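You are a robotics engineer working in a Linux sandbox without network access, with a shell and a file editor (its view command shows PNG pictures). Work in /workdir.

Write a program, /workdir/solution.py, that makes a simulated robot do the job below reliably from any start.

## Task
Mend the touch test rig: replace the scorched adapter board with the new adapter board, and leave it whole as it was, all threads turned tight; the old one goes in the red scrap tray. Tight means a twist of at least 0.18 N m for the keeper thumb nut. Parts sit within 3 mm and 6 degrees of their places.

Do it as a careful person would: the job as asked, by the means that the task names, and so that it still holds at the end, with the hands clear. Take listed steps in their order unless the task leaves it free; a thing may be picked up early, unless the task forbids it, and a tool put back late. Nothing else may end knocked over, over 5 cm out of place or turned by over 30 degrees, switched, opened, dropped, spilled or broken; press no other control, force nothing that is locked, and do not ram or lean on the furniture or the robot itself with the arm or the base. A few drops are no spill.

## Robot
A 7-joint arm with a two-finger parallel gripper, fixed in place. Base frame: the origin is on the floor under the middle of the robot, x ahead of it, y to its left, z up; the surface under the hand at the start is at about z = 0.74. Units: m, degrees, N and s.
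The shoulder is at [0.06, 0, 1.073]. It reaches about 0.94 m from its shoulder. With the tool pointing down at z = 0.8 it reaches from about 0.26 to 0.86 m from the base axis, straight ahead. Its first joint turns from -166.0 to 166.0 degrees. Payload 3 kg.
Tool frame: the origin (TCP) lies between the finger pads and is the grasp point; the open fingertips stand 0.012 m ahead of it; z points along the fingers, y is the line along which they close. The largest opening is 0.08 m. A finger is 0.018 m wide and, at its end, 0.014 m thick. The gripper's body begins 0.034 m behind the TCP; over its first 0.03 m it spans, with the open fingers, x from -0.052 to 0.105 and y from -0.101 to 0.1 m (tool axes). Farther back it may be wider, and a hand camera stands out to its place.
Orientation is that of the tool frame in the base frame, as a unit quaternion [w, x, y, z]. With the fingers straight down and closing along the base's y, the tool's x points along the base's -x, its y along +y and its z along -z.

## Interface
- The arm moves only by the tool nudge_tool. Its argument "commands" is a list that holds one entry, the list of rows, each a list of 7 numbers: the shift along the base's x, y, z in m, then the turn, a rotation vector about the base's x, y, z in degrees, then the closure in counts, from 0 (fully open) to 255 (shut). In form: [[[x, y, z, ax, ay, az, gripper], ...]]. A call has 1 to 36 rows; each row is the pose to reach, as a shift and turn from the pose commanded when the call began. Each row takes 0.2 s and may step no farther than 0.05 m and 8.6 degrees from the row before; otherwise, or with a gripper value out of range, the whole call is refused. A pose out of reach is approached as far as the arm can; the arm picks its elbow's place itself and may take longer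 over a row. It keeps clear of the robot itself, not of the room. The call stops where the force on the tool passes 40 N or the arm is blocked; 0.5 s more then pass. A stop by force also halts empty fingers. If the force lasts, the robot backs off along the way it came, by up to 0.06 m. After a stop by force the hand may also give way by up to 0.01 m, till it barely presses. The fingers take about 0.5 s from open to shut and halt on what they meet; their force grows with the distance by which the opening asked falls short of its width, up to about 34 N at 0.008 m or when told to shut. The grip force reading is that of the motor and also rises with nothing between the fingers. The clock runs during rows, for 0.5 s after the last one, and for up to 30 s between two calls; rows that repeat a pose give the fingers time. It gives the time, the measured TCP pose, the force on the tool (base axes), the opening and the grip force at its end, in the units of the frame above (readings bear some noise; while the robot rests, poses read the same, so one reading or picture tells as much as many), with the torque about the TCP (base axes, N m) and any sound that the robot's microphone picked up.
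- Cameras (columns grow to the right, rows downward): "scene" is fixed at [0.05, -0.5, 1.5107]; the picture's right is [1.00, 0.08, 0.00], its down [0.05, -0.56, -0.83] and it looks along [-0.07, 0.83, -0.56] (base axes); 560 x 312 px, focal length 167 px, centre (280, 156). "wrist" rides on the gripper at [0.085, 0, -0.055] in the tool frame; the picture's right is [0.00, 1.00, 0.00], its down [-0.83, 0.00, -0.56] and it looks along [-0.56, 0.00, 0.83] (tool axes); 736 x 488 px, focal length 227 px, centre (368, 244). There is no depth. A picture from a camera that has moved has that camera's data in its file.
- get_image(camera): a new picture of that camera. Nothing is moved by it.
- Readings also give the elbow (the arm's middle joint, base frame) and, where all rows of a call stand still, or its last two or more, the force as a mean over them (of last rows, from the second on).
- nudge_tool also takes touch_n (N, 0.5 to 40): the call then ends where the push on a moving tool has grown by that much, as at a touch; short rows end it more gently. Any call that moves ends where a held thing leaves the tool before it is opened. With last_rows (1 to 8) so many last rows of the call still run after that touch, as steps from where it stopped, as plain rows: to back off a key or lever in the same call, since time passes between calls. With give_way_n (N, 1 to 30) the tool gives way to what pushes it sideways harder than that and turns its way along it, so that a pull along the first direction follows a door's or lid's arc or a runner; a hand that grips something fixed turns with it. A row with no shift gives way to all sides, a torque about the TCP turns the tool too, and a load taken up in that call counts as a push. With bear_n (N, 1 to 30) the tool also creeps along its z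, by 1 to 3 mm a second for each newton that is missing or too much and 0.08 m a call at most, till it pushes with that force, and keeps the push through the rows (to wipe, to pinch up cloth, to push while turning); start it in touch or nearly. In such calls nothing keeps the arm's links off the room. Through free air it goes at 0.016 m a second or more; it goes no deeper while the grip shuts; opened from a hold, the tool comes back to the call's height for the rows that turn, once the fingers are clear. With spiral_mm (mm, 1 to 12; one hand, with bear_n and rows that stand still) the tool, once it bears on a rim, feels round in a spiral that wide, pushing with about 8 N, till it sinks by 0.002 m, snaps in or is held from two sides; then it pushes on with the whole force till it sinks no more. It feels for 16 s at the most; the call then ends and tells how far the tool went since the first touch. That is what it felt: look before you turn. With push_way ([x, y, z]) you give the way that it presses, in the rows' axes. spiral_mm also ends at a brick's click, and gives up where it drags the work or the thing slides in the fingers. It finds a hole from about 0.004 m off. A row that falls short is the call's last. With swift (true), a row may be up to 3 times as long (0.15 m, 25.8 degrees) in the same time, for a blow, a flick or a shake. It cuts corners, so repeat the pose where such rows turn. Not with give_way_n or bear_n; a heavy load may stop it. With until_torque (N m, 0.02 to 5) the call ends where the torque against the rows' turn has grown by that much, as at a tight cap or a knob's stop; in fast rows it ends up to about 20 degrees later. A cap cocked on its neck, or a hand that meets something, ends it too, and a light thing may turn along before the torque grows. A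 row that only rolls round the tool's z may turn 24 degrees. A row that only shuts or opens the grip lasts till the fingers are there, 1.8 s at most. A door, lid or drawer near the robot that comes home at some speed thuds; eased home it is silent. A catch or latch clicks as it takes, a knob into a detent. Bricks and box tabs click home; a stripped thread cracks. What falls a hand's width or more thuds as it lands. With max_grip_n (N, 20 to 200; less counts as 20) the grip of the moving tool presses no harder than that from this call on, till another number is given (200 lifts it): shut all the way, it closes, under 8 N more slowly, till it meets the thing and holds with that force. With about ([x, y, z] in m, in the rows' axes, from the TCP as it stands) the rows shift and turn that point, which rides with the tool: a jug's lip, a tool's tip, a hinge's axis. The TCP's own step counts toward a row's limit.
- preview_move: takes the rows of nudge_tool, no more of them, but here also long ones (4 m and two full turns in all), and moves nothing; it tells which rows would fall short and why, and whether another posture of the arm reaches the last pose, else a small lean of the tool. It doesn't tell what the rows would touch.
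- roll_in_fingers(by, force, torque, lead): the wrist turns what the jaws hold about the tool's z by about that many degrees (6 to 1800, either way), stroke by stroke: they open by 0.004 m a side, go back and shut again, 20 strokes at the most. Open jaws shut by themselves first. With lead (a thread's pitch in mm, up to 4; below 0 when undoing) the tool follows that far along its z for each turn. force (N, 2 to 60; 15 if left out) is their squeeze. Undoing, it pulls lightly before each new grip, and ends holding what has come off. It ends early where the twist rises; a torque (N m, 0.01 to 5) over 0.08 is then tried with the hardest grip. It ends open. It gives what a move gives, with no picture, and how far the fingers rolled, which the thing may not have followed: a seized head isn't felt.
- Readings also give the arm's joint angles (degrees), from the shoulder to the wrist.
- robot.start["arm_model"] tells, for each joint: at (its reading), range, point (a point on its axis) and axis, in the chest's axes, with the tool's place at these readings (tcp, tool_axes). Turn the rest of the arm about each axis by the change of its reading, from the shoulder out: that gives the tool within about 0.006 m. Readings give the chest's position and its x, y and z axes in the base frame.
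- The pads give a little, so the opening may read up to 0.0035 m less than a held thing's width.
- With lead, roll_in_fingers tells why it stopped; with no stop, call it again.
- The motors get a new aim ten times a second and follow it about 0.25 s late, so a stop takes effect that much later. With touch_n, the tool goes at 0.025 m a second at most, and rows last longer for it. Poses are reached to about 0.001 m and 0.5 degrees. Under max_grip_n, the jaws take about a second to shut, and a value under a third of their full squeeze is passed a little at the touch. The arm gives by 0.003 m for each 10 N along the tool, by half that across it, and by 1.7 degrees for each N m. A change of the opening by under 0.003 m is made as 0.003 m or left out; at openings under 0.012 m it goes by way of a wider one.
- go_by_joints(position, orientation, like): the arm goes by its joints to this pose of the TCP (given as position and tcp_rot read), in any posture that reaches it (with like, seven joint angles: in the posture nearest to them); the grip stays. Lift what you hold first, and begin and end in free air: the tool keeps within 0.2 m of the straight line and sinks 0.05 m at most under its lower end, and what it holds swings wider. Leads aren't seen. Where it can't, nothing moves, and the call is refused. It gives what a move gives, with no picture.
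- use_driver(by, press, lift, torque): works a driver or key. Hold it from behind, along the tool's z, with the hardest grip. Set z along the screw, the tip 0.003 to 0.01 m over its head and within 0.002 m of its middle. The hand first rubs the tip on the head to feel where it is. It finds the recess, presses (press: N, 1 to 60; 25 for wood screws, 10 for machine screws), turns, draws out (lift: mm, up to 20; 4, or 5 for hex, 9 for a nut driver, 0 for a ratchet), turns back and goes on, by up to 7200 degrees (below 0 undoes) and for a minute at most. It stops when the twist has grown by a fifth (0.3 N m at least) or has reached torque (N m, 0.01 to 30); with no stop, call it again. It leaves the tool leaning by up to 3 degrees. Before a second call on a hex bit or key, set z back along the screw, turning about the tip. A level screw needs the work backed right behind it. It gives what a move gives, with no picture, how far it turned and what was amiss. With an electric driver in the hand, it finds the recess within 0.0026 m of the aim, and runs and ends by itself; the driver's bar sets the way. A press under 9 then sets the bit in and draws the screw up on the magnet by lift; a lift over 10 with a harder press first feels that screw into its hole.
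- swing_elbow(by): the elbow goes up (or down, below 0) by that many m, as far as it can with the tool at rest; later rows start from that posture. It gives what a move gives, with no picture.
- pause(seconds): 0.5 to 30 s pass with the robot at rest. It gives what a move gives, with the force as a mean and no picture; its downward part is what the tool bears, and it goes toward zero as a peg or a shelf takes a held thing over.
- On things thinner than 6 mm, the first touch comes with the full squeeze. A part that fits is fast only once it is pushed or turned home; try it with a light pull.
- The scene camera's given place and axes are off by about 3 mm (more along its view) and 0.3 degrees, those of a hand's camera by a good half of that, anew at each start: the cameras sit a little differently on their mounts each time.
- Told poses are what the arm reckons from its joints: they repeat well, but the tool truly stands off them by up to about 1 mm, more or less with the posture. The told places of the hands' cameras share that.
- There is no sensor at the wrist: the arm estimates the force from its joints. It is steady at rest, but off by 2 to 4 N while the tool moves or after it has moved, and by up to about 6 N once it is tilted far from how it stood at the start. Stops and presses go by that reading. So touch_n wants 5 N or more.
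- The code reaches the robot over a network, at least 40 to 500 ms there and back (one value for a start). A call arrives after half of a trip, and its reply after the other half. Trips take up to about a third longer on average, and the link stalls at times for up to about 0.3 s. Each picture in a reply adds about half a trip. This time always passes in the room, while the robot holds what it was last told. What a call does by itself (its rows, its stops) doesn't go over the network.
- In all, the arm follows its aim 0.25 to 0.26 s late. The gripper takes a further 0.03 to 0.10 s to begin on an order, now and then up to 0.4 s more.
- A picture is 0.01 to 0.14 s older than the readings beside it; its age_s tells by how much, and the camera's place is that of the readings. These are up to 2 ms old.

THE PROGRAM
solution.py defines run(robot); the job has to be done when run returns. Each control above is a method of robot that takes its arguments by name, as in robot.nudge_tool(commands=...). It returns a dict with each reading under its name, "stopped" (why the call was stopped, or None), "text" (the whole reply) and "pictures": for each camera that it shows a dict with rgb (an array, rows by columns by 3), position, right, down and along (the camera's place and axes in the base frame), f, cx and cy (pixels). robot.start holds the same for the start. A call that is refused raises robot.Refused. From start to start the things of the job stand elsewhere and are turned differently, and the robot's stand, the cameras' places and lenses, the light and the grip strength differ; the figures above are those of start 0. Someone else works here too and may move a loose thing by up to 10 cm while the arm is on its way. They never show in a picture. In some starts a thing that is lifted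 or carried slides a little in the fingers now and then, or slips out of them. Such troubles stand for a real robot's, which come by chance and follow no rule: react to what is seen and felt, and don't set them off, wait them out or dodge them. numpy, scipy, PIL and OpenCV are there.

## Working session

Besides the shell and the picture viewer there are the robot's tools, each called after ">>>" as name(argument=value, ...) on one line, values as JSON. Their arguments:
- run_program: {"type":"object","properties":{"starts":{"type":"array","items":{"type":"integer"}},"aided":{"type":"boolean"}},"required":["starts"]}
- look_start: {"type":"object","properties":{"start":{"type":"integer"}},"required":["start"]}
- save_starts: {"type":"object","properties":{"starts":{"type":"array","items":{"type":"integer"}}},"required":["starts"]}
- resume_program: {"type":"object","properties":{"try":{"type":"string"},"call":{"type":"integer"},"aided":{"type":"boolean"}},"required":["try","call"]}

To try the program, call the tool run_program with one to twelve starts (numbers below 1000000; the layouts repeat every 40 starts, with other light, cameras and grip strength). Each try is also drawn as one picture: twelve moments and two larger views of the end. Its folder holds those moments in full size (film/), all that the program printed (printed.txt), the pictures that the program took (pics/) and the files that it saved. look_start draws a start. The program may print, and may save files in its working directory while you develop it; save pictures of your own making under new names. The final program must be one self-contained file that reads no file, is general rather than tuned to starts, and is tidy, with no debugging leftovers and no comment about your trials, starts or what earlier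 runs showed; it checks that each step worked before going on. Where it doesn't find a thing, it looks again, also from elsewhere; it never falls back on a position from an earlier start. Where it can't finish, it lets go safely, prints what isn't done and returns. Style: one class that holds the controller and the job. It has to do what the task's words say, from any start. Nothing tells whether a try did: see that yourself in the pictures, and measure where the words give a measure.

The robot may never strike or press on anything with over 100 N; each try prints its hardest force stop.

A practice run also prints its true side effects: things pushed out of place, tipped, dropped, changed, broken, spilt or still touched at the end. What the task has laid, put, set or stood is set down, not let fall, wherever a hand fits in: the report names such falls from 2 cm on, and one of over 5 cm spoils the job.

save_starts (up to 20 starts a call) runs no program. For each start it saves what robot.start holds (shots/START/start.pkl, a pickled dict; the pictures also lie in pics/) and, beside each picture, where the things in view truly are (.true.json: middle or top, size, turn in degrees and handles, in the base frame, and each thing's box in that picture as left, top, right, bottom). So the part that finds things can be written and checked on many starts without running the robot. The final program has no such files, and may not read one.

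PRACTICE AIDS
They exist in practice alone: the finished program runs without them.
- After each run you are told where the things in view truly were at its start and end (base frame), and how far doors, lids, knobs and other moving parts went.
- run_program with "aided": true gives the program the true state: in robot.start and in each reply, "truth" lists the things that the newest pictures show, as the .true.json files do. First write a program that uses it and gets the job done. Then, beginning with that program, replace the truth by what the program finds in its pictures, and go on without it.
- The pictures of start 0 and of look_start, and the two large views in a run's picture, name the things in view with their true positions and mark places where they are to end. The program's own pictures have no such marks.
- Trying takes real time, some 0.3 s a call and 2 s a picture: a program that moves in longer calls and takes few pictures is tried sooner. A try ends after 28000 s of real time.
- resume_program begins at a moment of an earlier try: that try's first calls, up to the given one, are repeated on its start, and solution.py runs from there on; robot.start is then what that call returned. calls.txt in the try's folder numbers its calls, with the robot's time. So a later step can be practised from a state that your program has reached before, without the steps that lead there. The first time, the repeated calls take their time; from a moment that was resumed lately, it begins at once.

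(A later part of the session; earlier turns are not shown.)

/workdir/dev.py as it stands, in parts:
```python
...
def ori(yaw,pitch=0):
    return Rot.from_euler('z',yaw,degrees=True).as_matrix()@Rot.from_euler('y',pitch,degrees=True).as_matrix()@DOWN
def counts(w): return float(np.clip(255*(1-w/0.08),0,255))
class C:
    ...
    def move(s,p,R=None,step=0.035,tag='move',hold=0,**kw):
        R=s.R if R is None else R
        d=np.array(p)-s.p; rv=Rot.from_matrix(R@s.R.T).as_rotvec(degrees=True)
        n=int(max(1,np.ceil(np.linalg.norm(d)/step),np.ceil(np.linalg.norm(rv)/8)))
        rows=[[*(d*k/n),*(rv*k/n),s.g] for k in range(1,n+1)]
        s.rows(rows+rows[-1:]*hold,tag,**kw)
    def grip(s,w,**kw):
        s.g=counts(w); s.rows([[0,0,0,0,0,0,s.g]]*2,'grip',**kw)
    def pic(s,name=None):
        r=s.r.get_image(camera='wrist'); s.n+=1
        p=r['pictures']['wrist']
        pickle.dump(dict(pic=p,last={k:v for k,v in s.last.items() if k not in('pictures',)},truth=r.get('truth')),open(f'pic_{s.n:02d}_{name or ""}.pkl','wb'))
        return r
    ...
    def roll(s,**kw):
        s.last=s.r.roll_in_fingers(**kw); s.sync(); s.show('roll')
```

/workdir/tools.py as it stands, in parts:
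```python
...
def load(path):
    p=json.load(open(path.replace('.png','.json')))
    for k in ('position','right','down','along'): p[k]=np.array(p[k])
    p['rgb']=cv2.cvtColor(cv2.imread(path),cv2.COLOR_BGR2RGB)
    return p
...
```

```bash
cd /workdir; grep -E "TIGHT|inc|centre" runs/011_start0/printed.txt | head -30| cut -c1-220; grep -c heard runs/011_start0/printed.txt;  tail -2 runs/011_start0/calls.txt
```

```text
TIGHT      t=485.3 p=[0.6639, 0.0616, 0.8082] e=[-74.9  -0.1   0.1] F=[-0.2, -0.7, -0.7] T=[0.23, -0.09, 0.15] w=0.0246 gf=34.0 j7=76.9  
      {'centre': [0.664, 0.061, 0.8], 'yaw': -176.0, 'tilt': 0, 'foot_top_z': [0.793, 0.808]}
TIGHT      t=495.9 p=[0.6639, 0.0617, 0.8079] e=[-75.   -0.   -0.2] F=[0.5, -1.6, -1.6] T=[0.36, -0.05, 0.06] w=0.0246 gf=34.3 j7=77.0  
      {'centre': [0.664, 0.061, 0.8], 'yaw': 34.0, 'tilt': 0, 'foot_top_z': [0.793, 0.808]}
TIGHT      t=507.1 p=[0.6639, 0.0618, 0.8074] e=[-75.   -0.3   0.2] F=[1.8, 0.4, -1.7] T=[0.34, 0.2, 0.0] w=0.0246 gf=34.5 j7=76.4  
      {'centre': [0.664, 0.061, 0.8], 'yaw': -116.0, 'tilt': 0, 'foot_top_z': [0.792, 0.807]}
TIGHT      t=518.4 p=[0.664, 0.0616, 0.8064] e=[-74.9   0.   -0. ] F=[3.7, -2.5, -1.2] T=[0.2, -0.03, -0.09] w=0.0246 gf=33.9 j7=76.4  
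      {'centre': [0.664, 0.061, 0.799], 'yaw': 93.0, 'tilt': 0, 'foot_top_z': [0.792, 0.807]}
TIGHT      t=529.8 p=[0.6636, 0.0623, 0.806] e=[-75.3   0.1   0.1] F=[2.8, -0.8, -1.8] T=[0.16, -0.32, 0.07] w=0.0246 gf=33.6 j7=77.5  
      {'centre': [0.664, 0.061, 0.799], 'yaw': -59.0, 'tilt': 0, 'foot_top_z': [0.791, 0.806]}
TIGHT      t=540.8 p=[0.6639, 0.0618, 0.8061] e=[-74.8  -0.3   0.2] F=[0.3, -1.2, -2.0] T=[0.2, -0.29, -0.15] w=0.0246 gf=34.3 j7=76.8  
      {'centre': [0.664, 0.061, 0.798], 'yaw': 151.0, 'tilt': 0, 'foot_top_z': [0.791, 0.806]}
TIGHT      t=550.8 p=[0.6643, 0.0618, 0.8057] e=[-11.8   0.1  -0.1] F=[-2.8, -1.1, 0.6] T=[0.11, -0.08, -0.01] w=0.0246 gf=33.9 j7=22.2 stopped in row 9: the torque grew by the amount asked; the commanded pose is now the
      {'centre': [0.664, 0.061, 0.798], 'yaw': 64.0, 'tilt': 0, 'foot_top_z': [0.791, 0.806]}
inc        t=556.8 p=[0.6641, 0.0619, 0.8055] e=[43.4  0.1 -0. ] F=[1.2, 0.8, -0.1] T=[0.21, 0.26, 0.17] w=0.0248 gf=34.0 j7=-26.1  
      {'centre': [0.664, 0.061, 0.798], 'yaw': 62.0, 'tilt': 0, 'foot_top_z': [0.791, 0.806]}
inc        t=558.0 p=[0.6641, 0.0619, 0.8055] e=[41.6  0.2 -0.1] F=[-0.4, 0.5, 1.8] T=[-0.02, 0.14, 0.15] w=0.0248 gf=33.9 j7=-24.6  
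inc        t=558.9 p=[0.6641, 0.0619, 0.8055] e=[39.6  0.2 -0.1] F=[0.8, 0.3, -0.3] T=[0.14, 0.21, 0.25] w=0.0248 gf=34.0 j7=-22.9  
inc        t=559.8 p=[0.6642, 0.0619, 0.8055] e=[37.9  0.2 -0.1] F=[1.4, 1.0, -0.1] T=[0.03, -0.05, 0.31] w=0.0248 gf=33.9 j7=-21.4  
      {'centre': [0.664, 0.061, 0.798], 'yaw': 57.0, 'tilt': 0, 'foot_top_z': [0.791, 0.806]}
inc        t=560.9 p=[0.6642, 0.0619, 0.8055] e=[36.   0.2 -0.1] F=[-1.0, 0.3, -0.3] T=[0.09, -0.08, 0.33] w=0.0248 gf=34.4 j7=-19.7  
inc        t=561.8 p=[0.6642, 0.0619, 0.8055] e=[33.9  0.2 -0.1] F=[0.7, 1.0, -1.2] T=[-0.05, 0.16, 0.38] w=0.0248 gf=34.7 j7=-17.9  
inc        t=562.7 p=[0.6642, 0.0619, 0.8055] e=[31.8  0.1 -0. ] F=[2.2, 0.3, -1.5] T=[-0.02, 0.02, 0.33] w=0.0248 gf=34.1 j7=-16.0  
      {'centre': [0.664, 0.061, 0.798], 'yaw': 51.0, 'tilt': 0, 'foot_top_z': [0.791, 0.806]}
inc        t=563.8 p=[0.6642, 0.0619, 0.8055] e=[29.8  0.1 -0. ] F=[2.6, 0.3, -0.3] T=[0.02, 0.03, 0.49] w=0.0248 gf=34.3 j7=-14.3  
inc        t=564.7 p=[0.6642, 0.0619, 0.8055] e=[27.7  0.1 -0. ] F=[2.6, 0.2, -0.7] T=[0.25, 0.22, 0.36] w=0.0248 gf=34.1 j7=-12.5  
inc        t=565.6 p=[0.6642, 0.0619, 0.8055] e=[26.1  0.   0.1] F=[2.3, 0.4, -1.8] T=[0.13, 0.05, 0.37] w=0.0248 gf=34.2 j7=-11.1  
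      {'centre': [0.664, 0.061, 0.798], 'yaw': 45.0, 'tilt': 0, 'foot_top_z': [0.791, 0.806]}
inc        t=566.8 p=[0.6642, 0.0619, 0.8055] e=[23.9  0.  -0. ] F=[1.8, -0.3, -2.3] T=[0.16, 0.06, 0.34] w=0.025 gf=33.9 j7=-9.2  
inc        t=567.6 p=[0.6645, 0.0621, 0.8051] e=[21.9 -0.1 -0.1] F=[2.6, -0.5, -2.4] T=[0.13, 0.21, 0.48] w=0.025 gf=34.1 j7=-7.3  
0
280 581.1 s nudge_tool
281 581.2 s get_image
```

```bash
cd /workdir; cat > solution.py <<'E'
import sys; sys.path.insert(0,'/workdir')
from dev import *
def tr(r,key):
    for x in r['truth']:
        if key in x['name']: print('     ',{k:v for k,v in x.items() if k in('centre','yaw','tilt','foot_top_z')})
def run(robot):
    c=C(robot,255)
    c.grip(0.036); c.move(c.p,ori(45))
    c.roll(by=90,force=30,torque=0.3,lead=1.0); print(c.last['text'][-200:]); tr(c.pic(),'nut')
    c.roll(by=90,force=30,torque=1.0,lead=1.0); print(c.last['text'][-200:]); tr(c.pic(),'nut')
    c.g=counts(0.04)
    c.move([0.664,0.062,0.88]); c.grip(0.055); c.move([0.48,0.085,0.88],ori(0)); c.move([0.48,0.085,0.82]); c.move([0.48,0.085,0.791],step=0.004); c.grip(0)
    c.move([0.48,0.085,0.89]); c.move([0.664,0.086,0.89]); c.move([0.664,0.086,0.84],step=0.01); tr(c.pic('over'),'guard')
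    c.move([0.664,0.086,0.82],step=0.001,touch_n=6); tr(c.pic('touch'),'guard')
    for k in range(8):
        c.move(c.p+[0,0,-0.001],hold=2)
    tr(c.pic('in'),'guard')
    c.move(c.p+[0,0,0.006],hold=2)
    c.grip(0.055); c.move([0.664,0.086,0.88]); tr(c.pic('end'),'guard')
E
```

```text
(no output)
```

>>> resume_program(try="011_start0", call=280, aided=true)

```text
start 0: the program ran to its end; ended at 640 s after 31 calls; force stops 0; side effects: none; picture: runs/012_start0/film.png
truly, at the start (base frame, m): new adapter board middle [0.606, 0.488, 0.749], turned -41.0 degrees; keeper bar middle [0.664, 0.062, 0.786], turned -90.0 degrees; keeper thumb nut middle [0.664, 0.061, 0.798], turned -90.0 degrees; clear guard middle [0.664, 0.085, 0.802], turned -90.0 degrees; scorched adapter board middle [0.664, 0.105, 0.785], turned -90.0 degrees; red scrap tray top [0.654, -0.2, 0.744], turned -90.0 degrees
truly, at the end (base frame, m): new adapter board middle [0.664, 0.105, 0.785], turned -90.0 degrees; keeper bar middle [0.664, 0.061, 0.786], turned -90.0 degrees; keeper thumb nut middle [0.664, 0.061, 0.798], turned 36.0 degrees; clear guard middle [0.664, 0.085, 0.803], turned -90.0 degrees; scorched adapter board middle [0.653, -0.2, 0.753], turned -90.0 degrees; red scrap tray top [0.654, -0.2, 0.744], turned -90.0 degrees; test rig leaflet middle [0.912, 0.165, 0.873], turned -107.0 degrees; red scrap tray middle [0.654, -0.2, 0.752], turned -90.0 degrees
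6.8 p=[0.4791, 0.0854, 0.8898] e=[-0.3  0.1  0.1] F=[-1.9, 1.8, -4.2] T=[0.09, -0.29, -0.11] w=0.0354 gf=34.1 j7=11.7  
move       t=618.6 p=[0.664, 0.0861, 0.8903] e=[-0.5 -0.   0.2] F=[-0.3, -0.2, -1.2] T=[0.28, -0.05, -0.08] w=0.0354 gf=34.1 j7=8.1  
move       t=620.5 p=[0.6636, 0.0863, 0.8397] e=[-0.3 -0.   0.2] F=[-0.2, 1.9, -0.9] T=[-0.05, -0.1, 0.04] w=0.0354 gf=34.6 j7=8.0  
      {'centre': [0.663, 0.085, 0.815], 'yaw': -90.0, 'tilt': 0, 'foot_top_z': [0.789, 0.84]}
move       t=624.7 p=[0.6638, 0.0863, 0.8283] e=[-0.3 -0.   0.2] F=[-0.5, -1.1, 0.1] T=[0.22, -0.03, 0.05] w=0.0354 gf=33.5 j7=7.9 stopped in row 16: the force on the tool changed by as much as was asked; the commanded pose now lies on the row's line, as far along as the tool got 
      {'centre': [0.664, 0.085, 0.803], 'yaw': -90.0, 'tilt': 0, 'foot_top_z': [0.777, 0.828]}
move       t=626.2 p=[0.6639, 0.0863, 0.8282] e=[-0.3 -0.   0.2] F=[-0.6, -1.3, 2.1] T=[0.27, -0.03, 0.06] w=0.0354 gf=33.5 j7=7.9  
move       t=627.5 p=[0.664, 0.0862, 0.8282] e=[-0.3 -0.   0.2] F=[-1.4, -1.4, 4.3] T=[0.26, 0.01, 0.05] w=0.0354 gf=32.8 j7=7.8  
move       t=628.8 p=[0.6641, 0.0862, 0.8281] e=[-0.3 -0.   0.2] F=[-2.2, -1.7, 6.2] T=[0.26, 0.04, 0.04] w=0.0354 gf=34.0 j7=7.8  
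move       t=630.1 p=[0.6642, 0.0862, 0.8281] e=[-0.3 -0.   0.2] F=[-3.1, -1.8, 8.2] T=[0.25, 0.07, 0.05] w=0.0354 gf=33.5 j7=7.8  
move       t=631.4 p=[0.6641, 0.0861, 0.8281] e=[-0.3 -0.1  0.2] F=[-1.4, -1.7, 9.6] T=[0.26, 0.08, 0.05] w=0.0354 gf=34.1 j7=7.8  
move       t=632.6 p=[0.6643, 0.0861, 0.8281] e=[-0.3 -0.   0.3] F=[-4.7, -2.1, 12.2] T=[0.29, 0.11, 0.17] w=0.0354 gf=33.9 j7=7.7  
move       t=633.9 p=[0.6642, 0.0861, 0.828] e=[-0.3 -0.   0.3] F=[-3.1, -1.9, 13.6] T=[0.27, 0.11, 0.15] w=0.0354 gf=33.8 j7=7.8  
move       t=635.2 p=[0.6643, 0.0861, 0.828] e=[-0.2 -0.1  0.3] F=[-3.7, -2.0, 15.5] T=[0.3, 0.12, 0.18] w=0.0354 gf=33.9 j7=7.7  
      {'centre': [0.664, 0.085, 0.803], 'yaw': -90.0, 'tilt': 0, 'foot_top_z': [0.777, 0.828]}
move       t=636.8 p=[0.6639, 0.0861, 0.8282] e=[-0.5 -0.   0.3] F=[-0.9, -1.5, 4.3] T=[0.43, 0.05, 0.11] w=0.0354 gf=34.2 j7=7.8  
grip       t=638.9 p=[0.6638, 0.0862, 0.8282] e=[-0.5 -0.   0.2] F=[-0.2, -1.7, 0.2] T=[0.33, 0.05, 0.09] w=0.0554 gf=0.1 j7=7.9  
move       t=640.1 p=[0.6638, 0.0862, 0.8802] e=[-0.5 -0.   0.2] F=[-0.8, -0.3, -0.7] T=[0.23, -0.13, 0.02] w=0.0554 gf=0.1 j7=8.0  
      {'centre': [0.664, 0.085, 0.803], 'yaw': -90.0, 'tilt': 0, 'foot_top_z': [0.777, 0.828]}
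```

```bash
cd /workdir; head -24 runs/012_start0/printed.txt | cut -c1-330; tail -8 runs/012_start0/calls.txt; cat > solution.py <<'E'
import sys; sys.path.insert(0,'/workdir')
from dev import *
def tr(r,key):
    for x in r['truth']:
        if key in x['name']: print('     ',{k:v for k,v in x.items() if k in('centre','yaw','tilt','foot_top_z')})
def run(robot):
    c=C(robot,255)
    for k in range(9):
        c.move(c.p+[0,0,-0.001],hold=2)
        if 'heard' in c.last['text'] or c.last['ft_force'][2]>33: break
    tr(c.pic('in'),'guard')
E
```

```text
grip       t=583.1 p=[0.6644, 0.0617, 0.8059] e=[-4.9 -0.1 -0.1] F=[-0.7, -1.2, -1.7] T=[0.23, -0.14, -0.05] w=0.0355 gf=0.1 j7=15.8  
move       t=585.2 p=[0.6646, 0.0614, 0.8061] e=[44.5 -0.1  0. ] F=[-0.3, 0.7, -1.7] T=[0.19, -0.07, -0.06] w=0.0355 gf=0.2 j7=-27.6  
roll       t=597.9 p=[0.6643, 0.062, 0.806] e=[24.8  0.1 -0.2] F=[-0.2, 0.4, -0.8] T=[0.09, -0.04, 0.08] w=0.0397 gf=0.1 j7=-10.1 the twist at the wrist rose to the torque asked for ['fingers rolled: 17.0', 'strokes: 2']
.0729]
chest axes: [[1.0, 0.0, 0.0], [0.0, 1.0, 0.0], [0.0, 0.0, 1.0]]
stops so far: 1, the hardest at 40 N
fingers rolled: 17.0
strokes: 2
stopped: the twist at the wrist rose to the torque asked for
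      {'centre': [0.664, 0.061, 0.798], 'yaw': 41.0, 'tilt': 0, 'foot_top_z': [0.791, 0.806]}
roll       t=605.5 p=[0.6637, 0.0624, 0.8063] e=[-64.8   0.2  -0.4] F=[0.4, 0.1, 0.0] T=[0.16, 0.0, -0.13] w=0.0387 gf=0.1 j7=66.3  ['fingers rolled: 90.0', 'strokes: 2']
ow: [0.299, 0.046, 1.2909]
chest position: [0.0001, 0.0001, 1.0729]
chest axes: [[1.0, 0.0, 0.0], [0.0, 1.0, 0.0], [0.0, 0.0, 1.0]]
stops so far: 1, the hardest at 40 N
fingers rolled: 90.0
strokes: 2
      {'centre': [0.664, 0.061, 0.798], 'yaw': 36.0, 'tilt': 0, 'foot_top_z': [0.791, 0.806]}
move       t=607.0 p=[0.6631, 0.0618, 0.88] e=[-64.8   0.2  -0.4] F=[-0.8, -0.6, -2.0] T=[0.3, -0.13, -0.09] w=0.0387 gf=0.1 j7=67.4  
grip       t=608.3 p=[0.6633, 0.0618, 0.8801] e=[-64.8   0.2  -0.4] F=[-0.7, -0.6, -1.8] T=[0.29, -0.13, -0.1] w=0.0547 gf=0.1 j7=67.4  
move       t=610.8 p=[0.4793, 0.0847, 0.8805] e=[-0.2 -0.2  0.1] F=[-1.2, -0.3, -0.9] T=[0.12, -0.22, 0.05] w=0.0547 gf=0.0 j7=11.4  
move       t=611.9 p=[0.4797, 0.0853, 0.8203] e=[-0.3 -0.   0.1] F=[-0.2, 0.1, -1.4] T=[0.28, -0.05, -0.08] w=0.0547 gf=0.1 j7=11.6  
move       t=614.2 p=[0.48, 0.0855, 0.7907] e=[-0.3 -0.   0.1] F=[0.0, -2.6, -0.7] T=[0.45, -0.1, -0.01] w=0.0547 gf=0.1 j7=11.6  
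grip       t=615.5 p=[0.48, 0.0855, 0.7908] e=[-0.3 -0.   0.2] F=[-0.2, -2.5, -0.6] T=[0.49, -0.13, -0.1] w=0.0352 gf=34.5 j7=11.5  
304 632.6 s nudge_tool
305 633.9 s nudge_tool
306 635.2 s nudge_tool
307 635.4 s get_image
308 636.8 s nudge_tool
309 638.9 s nudge_tool
310 640.1 s nudge_tool
311 640.3 s get_image
```

>>> resume_program(try="012_start0", call=306, aided=true)

```text
start 0: the program ran to its end; ended at 641 s after 5 calls; force stops 0; side effects: rig guard is still touched; picture: runs/013_start0/film.png
truly, at the start (base frame, m): new adapter board middle [0.606, 0.488, 0.749], turned -41.0 degrees; keeper bar middle [0.664, 0.062, 0.786], turned -90.0 degrees; keeper thumb nut middle [0.664, 0.061, 0.798], turned -90.0 degrees; clear guard middle [0.664, 0.085, 0.802], turned -90.0 degrees; scorched adapter board middle [0.664, 0.105, 0.785], turned -90.0 degrees; red scrap tray top [0.654, -0.2, 0.744], turned -90.0 degrees
truly, at the end (base frame, m): new adapter board middle [0.664, 0.105, 0.785], turned -90.0 degrees; keeper bar middle [0.664, 0.061, 0.786], turned -90.0 degrees; keeper thumb nut middle [0.664, 0.061, 0.798], turned 36.0 degrees; clear guard middle [0.664, 0.085, 0.802], turned -90.0 degrees; scorched adapter board middle [0.653, -0.2, 0.753], turned -90.0 degrees; red scrap tray top [0.654, -0.2, 0.744], turned -90.0 degrees; test rig leaflet middle [0.912, 0.165, 0.873], turned -107.0 degrees; red scrap tray middle [0.654, -0.2, 0.752], turned -90.0 degrees
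move       t=636.5 p=[0.6644, 0.0859, 0.8279] e=[-0.3 -0.1  0.3] F=[-4.6, -2.1, 17.6] T=[0.29, 0.17, 0.16] w=0.0354 gf=34.3 j7=7.7  
move       t=637.8 p=[0.6644, 0.0859, 0.8279] e=[-0.3 -0.1  0.3] F=[-5.4, -2.2, 19.6] T=[0.26, 0.18, 0.16] w=0.0354 gf=33.9 j7=7.7  
move       t=639.1 p=[0.6644, 0.0859, 0.8278] e=[-0.3 -0.   0.3] F=[-6.4, -2.3, 21.5] T=[0.25, 0.2, 0.18] w=0.0354 gf=34.1 j7=7.8  
move       t=640.4 p=[0.6639, 0.0859, 0.8269] e=[-0.3 -0.1  0.3] F=[-8.6, -3.3, 22.7] T=[0.51, 0.12, 0.12] w=0.0354 gf=34.1 j7=7.6  ['heard: snap']
      {'centre': [0.664, 0.085, 0.802], 'yaw': -90.0, 'tilt': 0, 'foot_top_z': [0.776, 0.827]}
```

```bash
cd /workdir; cat > truth.py <<'E'
import pickle,json,numpy as np
def truth(s):
    T={}
    for c in ('scene','wrist'):
        for t in json.load(open(f'shots/{s}/pics/000_{c}.true.json'))['things']: T.setdefault(t['name'],t)
    return T
if __name__=='__main__':
  for s in range(40):
    T=truth(s); d=pickle.load(open(f'shots/{s}/start.pkl','rb'))
    n=T['new adapter board']; g=T['clear guard']; a=np.radians(n['yaw'])
    con=np.array(n['centre'][:2])-0.018*np.array([np.cos(a),np.sin(a)])
    sh=np.array(d['arm_model']['point'][0][:2])
    b=np.radians(g['yaw']+90); Rb=np.array([[np.cos(b),-np.sin(b)],[np.sin(b),np.cos(b)]])
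    rel=(np.array(n['centre'][:2])-g['centre'][:2])@Rb
    t=T['red scrap tray']; trel=(np.array(t.get('top',t.get('centre'))[:2])-g['centre'][:2])@Rb
    rad=np.degrees(np.arctan2(*(con-sh)[::-1]))
    print(s,'reach %.3f'%np.linalg.norm(con-sh),'rel',np.round(rel,3),'yawA-radial %4.0f'%((n['yaw']+90-rad+180)%360-180),'tilt',n['tilt'],n['foot_top_z'],'| tray',np.round(trel,3),'| shoulder in rig',np.round((sh-g['centre'][:2])@Rb,2))
E
python3 truth.py
```

```text
0 reach 0.730 rel [-0.058  0.403] yawA-radial    6 tilt 0 [0.74, 0.758] | tray [-0.01  -0.285] | shoulder in rig [-0.6  -0.08]
1 reach 0.836 rel [0.032 0.356] yawA-radial   79 tilt 0 [0.74, 0.758] | tray [-0.011 -0.285] | shoulder in rig [-0.67 -0.13]
2 reach 0.541 rel [-0.115  0.26 ] yawA-radial   18 tilt 0 [0.74, 0.758] | tray [-0.01  -0.285] | shoulder in rig [-0.6   0.02]
3 reach 0.736 rel [-0.048  0.236] yawA-radial  -51 tilt 0 [0.74, 0.758] | tray [-0.011 -0.285] | shoulder in rig [-0.67 -0.13]
4 reach 0.863 rel [-0.006  0.373] yawA-radial  -84 tilt 0 [0.74, 0.758] | tray [-0.011 -0.285] | shoulder in rig [-0.72 -0.08]
5 reach 0.771 rel [-0.014  0.293] yawA-radial -118 tilt 5 [0.74, 0.762] | tray [-0.01  -0.286] | shoulder in rig [-0.67 -0.08]
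6 reach 0.787 rel [-0.041  0.351] yawA-radial  -34 tilt 16 [0.739, 0.771] | tray [-0.01  -0.285] | shoulder in rig [-0.6  -0.18]
7 reach 0.705 rel [-0.121  0.21 ] yawA-radial   34 tilt 0 [0.74, 0.758] | tray [-0.011 -0.285] | shoulder in rig [-0.72 -0.18]
8 reach 0.827 rel [-0.065  0.397] yawA-radial  -71 tilt 0 [0.74, 0.758] | tray [-0.01  -0.286] | shoulder in rig [-0.72 -0.08]
9 reach 0.733 rel [0.021 0.366] yawA-radial   85 tilt 0 [0.74, 0.758] | tray [-0.009 -0.285] | shoulder in rig [-0.67  0.07]
10 reach 0.707 rel [0.041 0.246] yawA-radial   93 tilt 0 [0.74, 0.758] | tray [-0.01  -0.285] | shoulder in rig [-0.6  -0.08]
11 reach 0.724 rel [-0.104  0.388] yawA-radial   -4 tilt 0 [0.74, 0.758] | tray [-0.01  -0.285] | shoulder in rig [-0.6  -0.14]
12 reach 0.784 rel [-0.053  0.364] yawA-radial   69 tilt 5 [0.74, 0.762] | tray [-0.01  -0.286] | shoulder in rig [-0.72 -0.08]
13 reach 0.726 rel [0.01  0.226] yawA-radial  -51 tilt 6 [0.74, 0.763] | tray [-0.01  -0.285] | shoulder in rig [-0.6  -0.14]
14 reach 0.660 rel [-0.142  0.333] yawA-radial  146 tilt 0 [0.74, 0.758] | tray [-0.01  -0.286] | shoulder in rig [-0.67 -0.08]
15 reach 0.697 rel [-0.066  0.245] yawA-radial   47 tilt 6 [0.74, 0.762] | tray [-0.011 -0.285] | shoulder in rig [-0.72 -0.03]
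16 reach 0.834 rel [0.063 0.241] yawA-radial   36 tilt 0 [0.74, 0.758] | tray [-0.009 -0.285] | shoulder in rig [-0.67 -0.18]
17 reach 0.682 rel [-0.049  0.222] yawA-radial -162 tilt 0 [0.74, 0.758] | tray [-0.01  -0.284] | shoulder in rig [-0.67 -0.04]
18 reach 0.534 rel [-0.147  0.32 ] yawA-radial  122 tilt 0 [0.74, 0.758] | tray [-0.01  -0.285] | shoulder in rig [-0.6   0.02]
19 reach 0.630 rel [-0.102  0.218] yawA-radial   41 tilt 0 [0.74, 0.758] | tray [-0.01  -0.286] | shoulder in rig [-0.67 -0.08]
20 reach 0.735 rel [-0.068  0.243] yawA-radial -156 tilt 5 [0.74, 0.762] | tray [-0.011 -0.285] | shoulder in rig [-0.72 -0.08]
21 reach 0.762 rel [-0.071  0.366] yawA-radial -121 tilt 0 [0.74, 0.758] | tray [-0.01  -0.286] | shoulder in rig [-0.67 -0.08]
22 reach 0.798 rel [0.06 0.22] yawA-radial  155 tilt 0 [0.74, 0.758] | tray [-0.01  -0.285] | shoulder in rig [-0.7  -0.04]
23 reach 0.684 rel [-0.087  0.338] yawA-radial   66 tilt 21 [0.738, 0.773] | tray [-0.01  -0.285] | shoulder in rig [-0.6  -0.14]
24 reach 0.844 rel [0.058 0.221] yawA-radial -169 tilt 0 [0.74, 0.758] | tray [-0.01  -0.285] | shoulder in rig [-0.7  -0.14]
25 reach 0.751 rel [-0.088  0.231] yawA-radial    9 tilt 0 [0.74, 0.758] | tray [-0.011 -0.285] | shoulder in rig [-0.72 -0.18]
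26 reach 0.622 rel [0.036 0.262] yawA-radial   84 tilt 0 [0.74, 0.758] | tray [-0.01  -0.285] | shoulder in rig [-0.55  0.02]
27 reach 0.749 rel [-0.104  0.255] yawA-radial  164 tilt 6 [0.74, 0.762] | tray [-0.011 -0.285] | shoulder in rig [-0.72 -0.18]
28 reach 0.780 rel [0.019 0.263] yawA-radial   84 tilt 0 [0.74, 0.758] | tray [-0.01  -0.285] | shoulder in rig [-0.6  -0.24]
29 reach 0.756 rel [-0.106  0.368] yawA-radial -167 tilt 0 [0.74, 0.758] | tray [-0.011 -0.285] | shoulder in rig [-0.67 -0.13]
30 reach 0.776 rel [-0.109  0.304] yawA-radial -173 tilt 13 [0.739, 0.766] | tray [-0.01  -0.286] | shoulder in rig [-0.67 -0.23]
31 reach 0.796 rel [0.008 0.267] yawA-radial  119 tilt 0 [0.74, 0.758] | tray [-0.009 -0.285] | shoulder in rig [-0.67 -0.18]
32 reach 0.694 rel [-0.142  0.363] yawA-radial -153 tilt 0 [0.74, 0.758] | tray [-0.01  -0.285] | shoulder in rig [-0.55 -0.18]
33 reach 0.837 rel [-0.039  0.375] yawA-radial -107 tilt 0 [0.74, 0.758] | tray [-0.011 -0.285] | shoulder in rig [-0.72 -0.08]
34 reach 0.685 rel [-0.074  0.365] yawA-radial   33 tilt 4 [0.74, 0.761] | tray [-0.01  -0.285] | shoulder in rig [-0.6  -0.08]
35 reach 0.774 rel [-0.011  0.385] yawA-radial  178 tilt 0 [0.74, 0.758] | tray [-0.01  -0.284] | shoulder in rig [-0.62 -0.09]
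36 reach 0.728 rel [-0.042  0.279] yawA-radial   96 tilt 27 [0.738, 0.784] | tray [-0.011 -0.285] | shoulder in rig [-0.72 -0.03]
37 reach 0.664 rel [-0.112  0.359] yawA-radial  122 tilt 0 [0.74, 0.758] | tray [-0.009 -0.285] | shoulder in rig [-0.67 -0.03]
38 reach 0.607 rel [-0.106  0.23 ] yawA-radial  -89 tilt 0 [0.74, 0.758] | tray [-0.01  -0.285] | shoulder in rig [-0.6  -0.08]
39 reach 0.734 rel [0.038 0.248] yawA-radial -143 tilt 0 [0.74, 0.758] | tray [-0.01  -0.285] | shoulder in rig [-0.6  -0.08]
```

```bash
cd /workdir; cat > solution.py <<'E'
import sys; sys.path.insert(0,'/workdir')
from dev import *
from truth import truth
def run(robot):
    c=C(robot)
    T={t['name']:t for t in robot.start['truth']}
    g=T['clear guard']; y=g['yaw']+90; Rz=Rot.from_euler('z',y,degrees=True).as_matrix(); o=np.array([*g['centre'][:2],0])
    P=lambda x,yy,z:o+Rz@[x,yy,z]
    c.move(P(-0.10,0.05,1.0),ori(y)); r=c.pic('high')
    for t in r['truth']:
        if 'leaflet' in t['name'] or 'carton' in t['name']: print('OBST',t['name'],np.round((np.array(t['centre'])-o)@Rz,3),t['size'],t['yaw']-y)
    for a in (-70,0,70):
        c.move(P(-0.02,0,0.87),ori(y+a)); c.pic('cal')
    n=T['new adapter board']['centre']
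    d=np.array([n[0]-0.06,n[1],0]); rad=np.degrees(np.arctan2(d[1],d[0])); q=np.array([n[0],n[1],0.87])-d/np.linalg.norm(d)*max(0,np.linalg.norm(d)-0.76)
    c.move(q,ori(rad-50)); c.pic('new'); c.move(q-[0,0,0.04],ori(rad+50)); c.pic('new')
    c.move(q-[0,0,0.04],ori(rad)); c.truth(c.pic('new'))
    e=d/np.linalg.norm(d)
    r=robot.preview_move(commands=[[[*(e*0.02),-0.07,0,0,0,0],[*(e*0.04),-0.07,0,0,0,0],[*(e*0.1),-0.07,0,0,0,0]]]); print('PREV',{k:v for k,v in r.items() if k!='truth'})
    r=robot.preview_move(commands=[[[0,0,0,0,0,100,0],[0,0,0,0,0,200,0],[0,0,0,0,0,300,0]]]); print('PREV',{k:v for k,v in r.items() if k!='truth'})
    r=robot.preview_move(commands=[[[0,0,0,0,0,10,0]]]); print('PREV',{k:v for k,v in r.items() if k!='truth'})
    c.grip(0); print('GF',c.last['gripper_force'],c.last['grip_width']); c.pic('shut')
E
```

```text
(no output)
```

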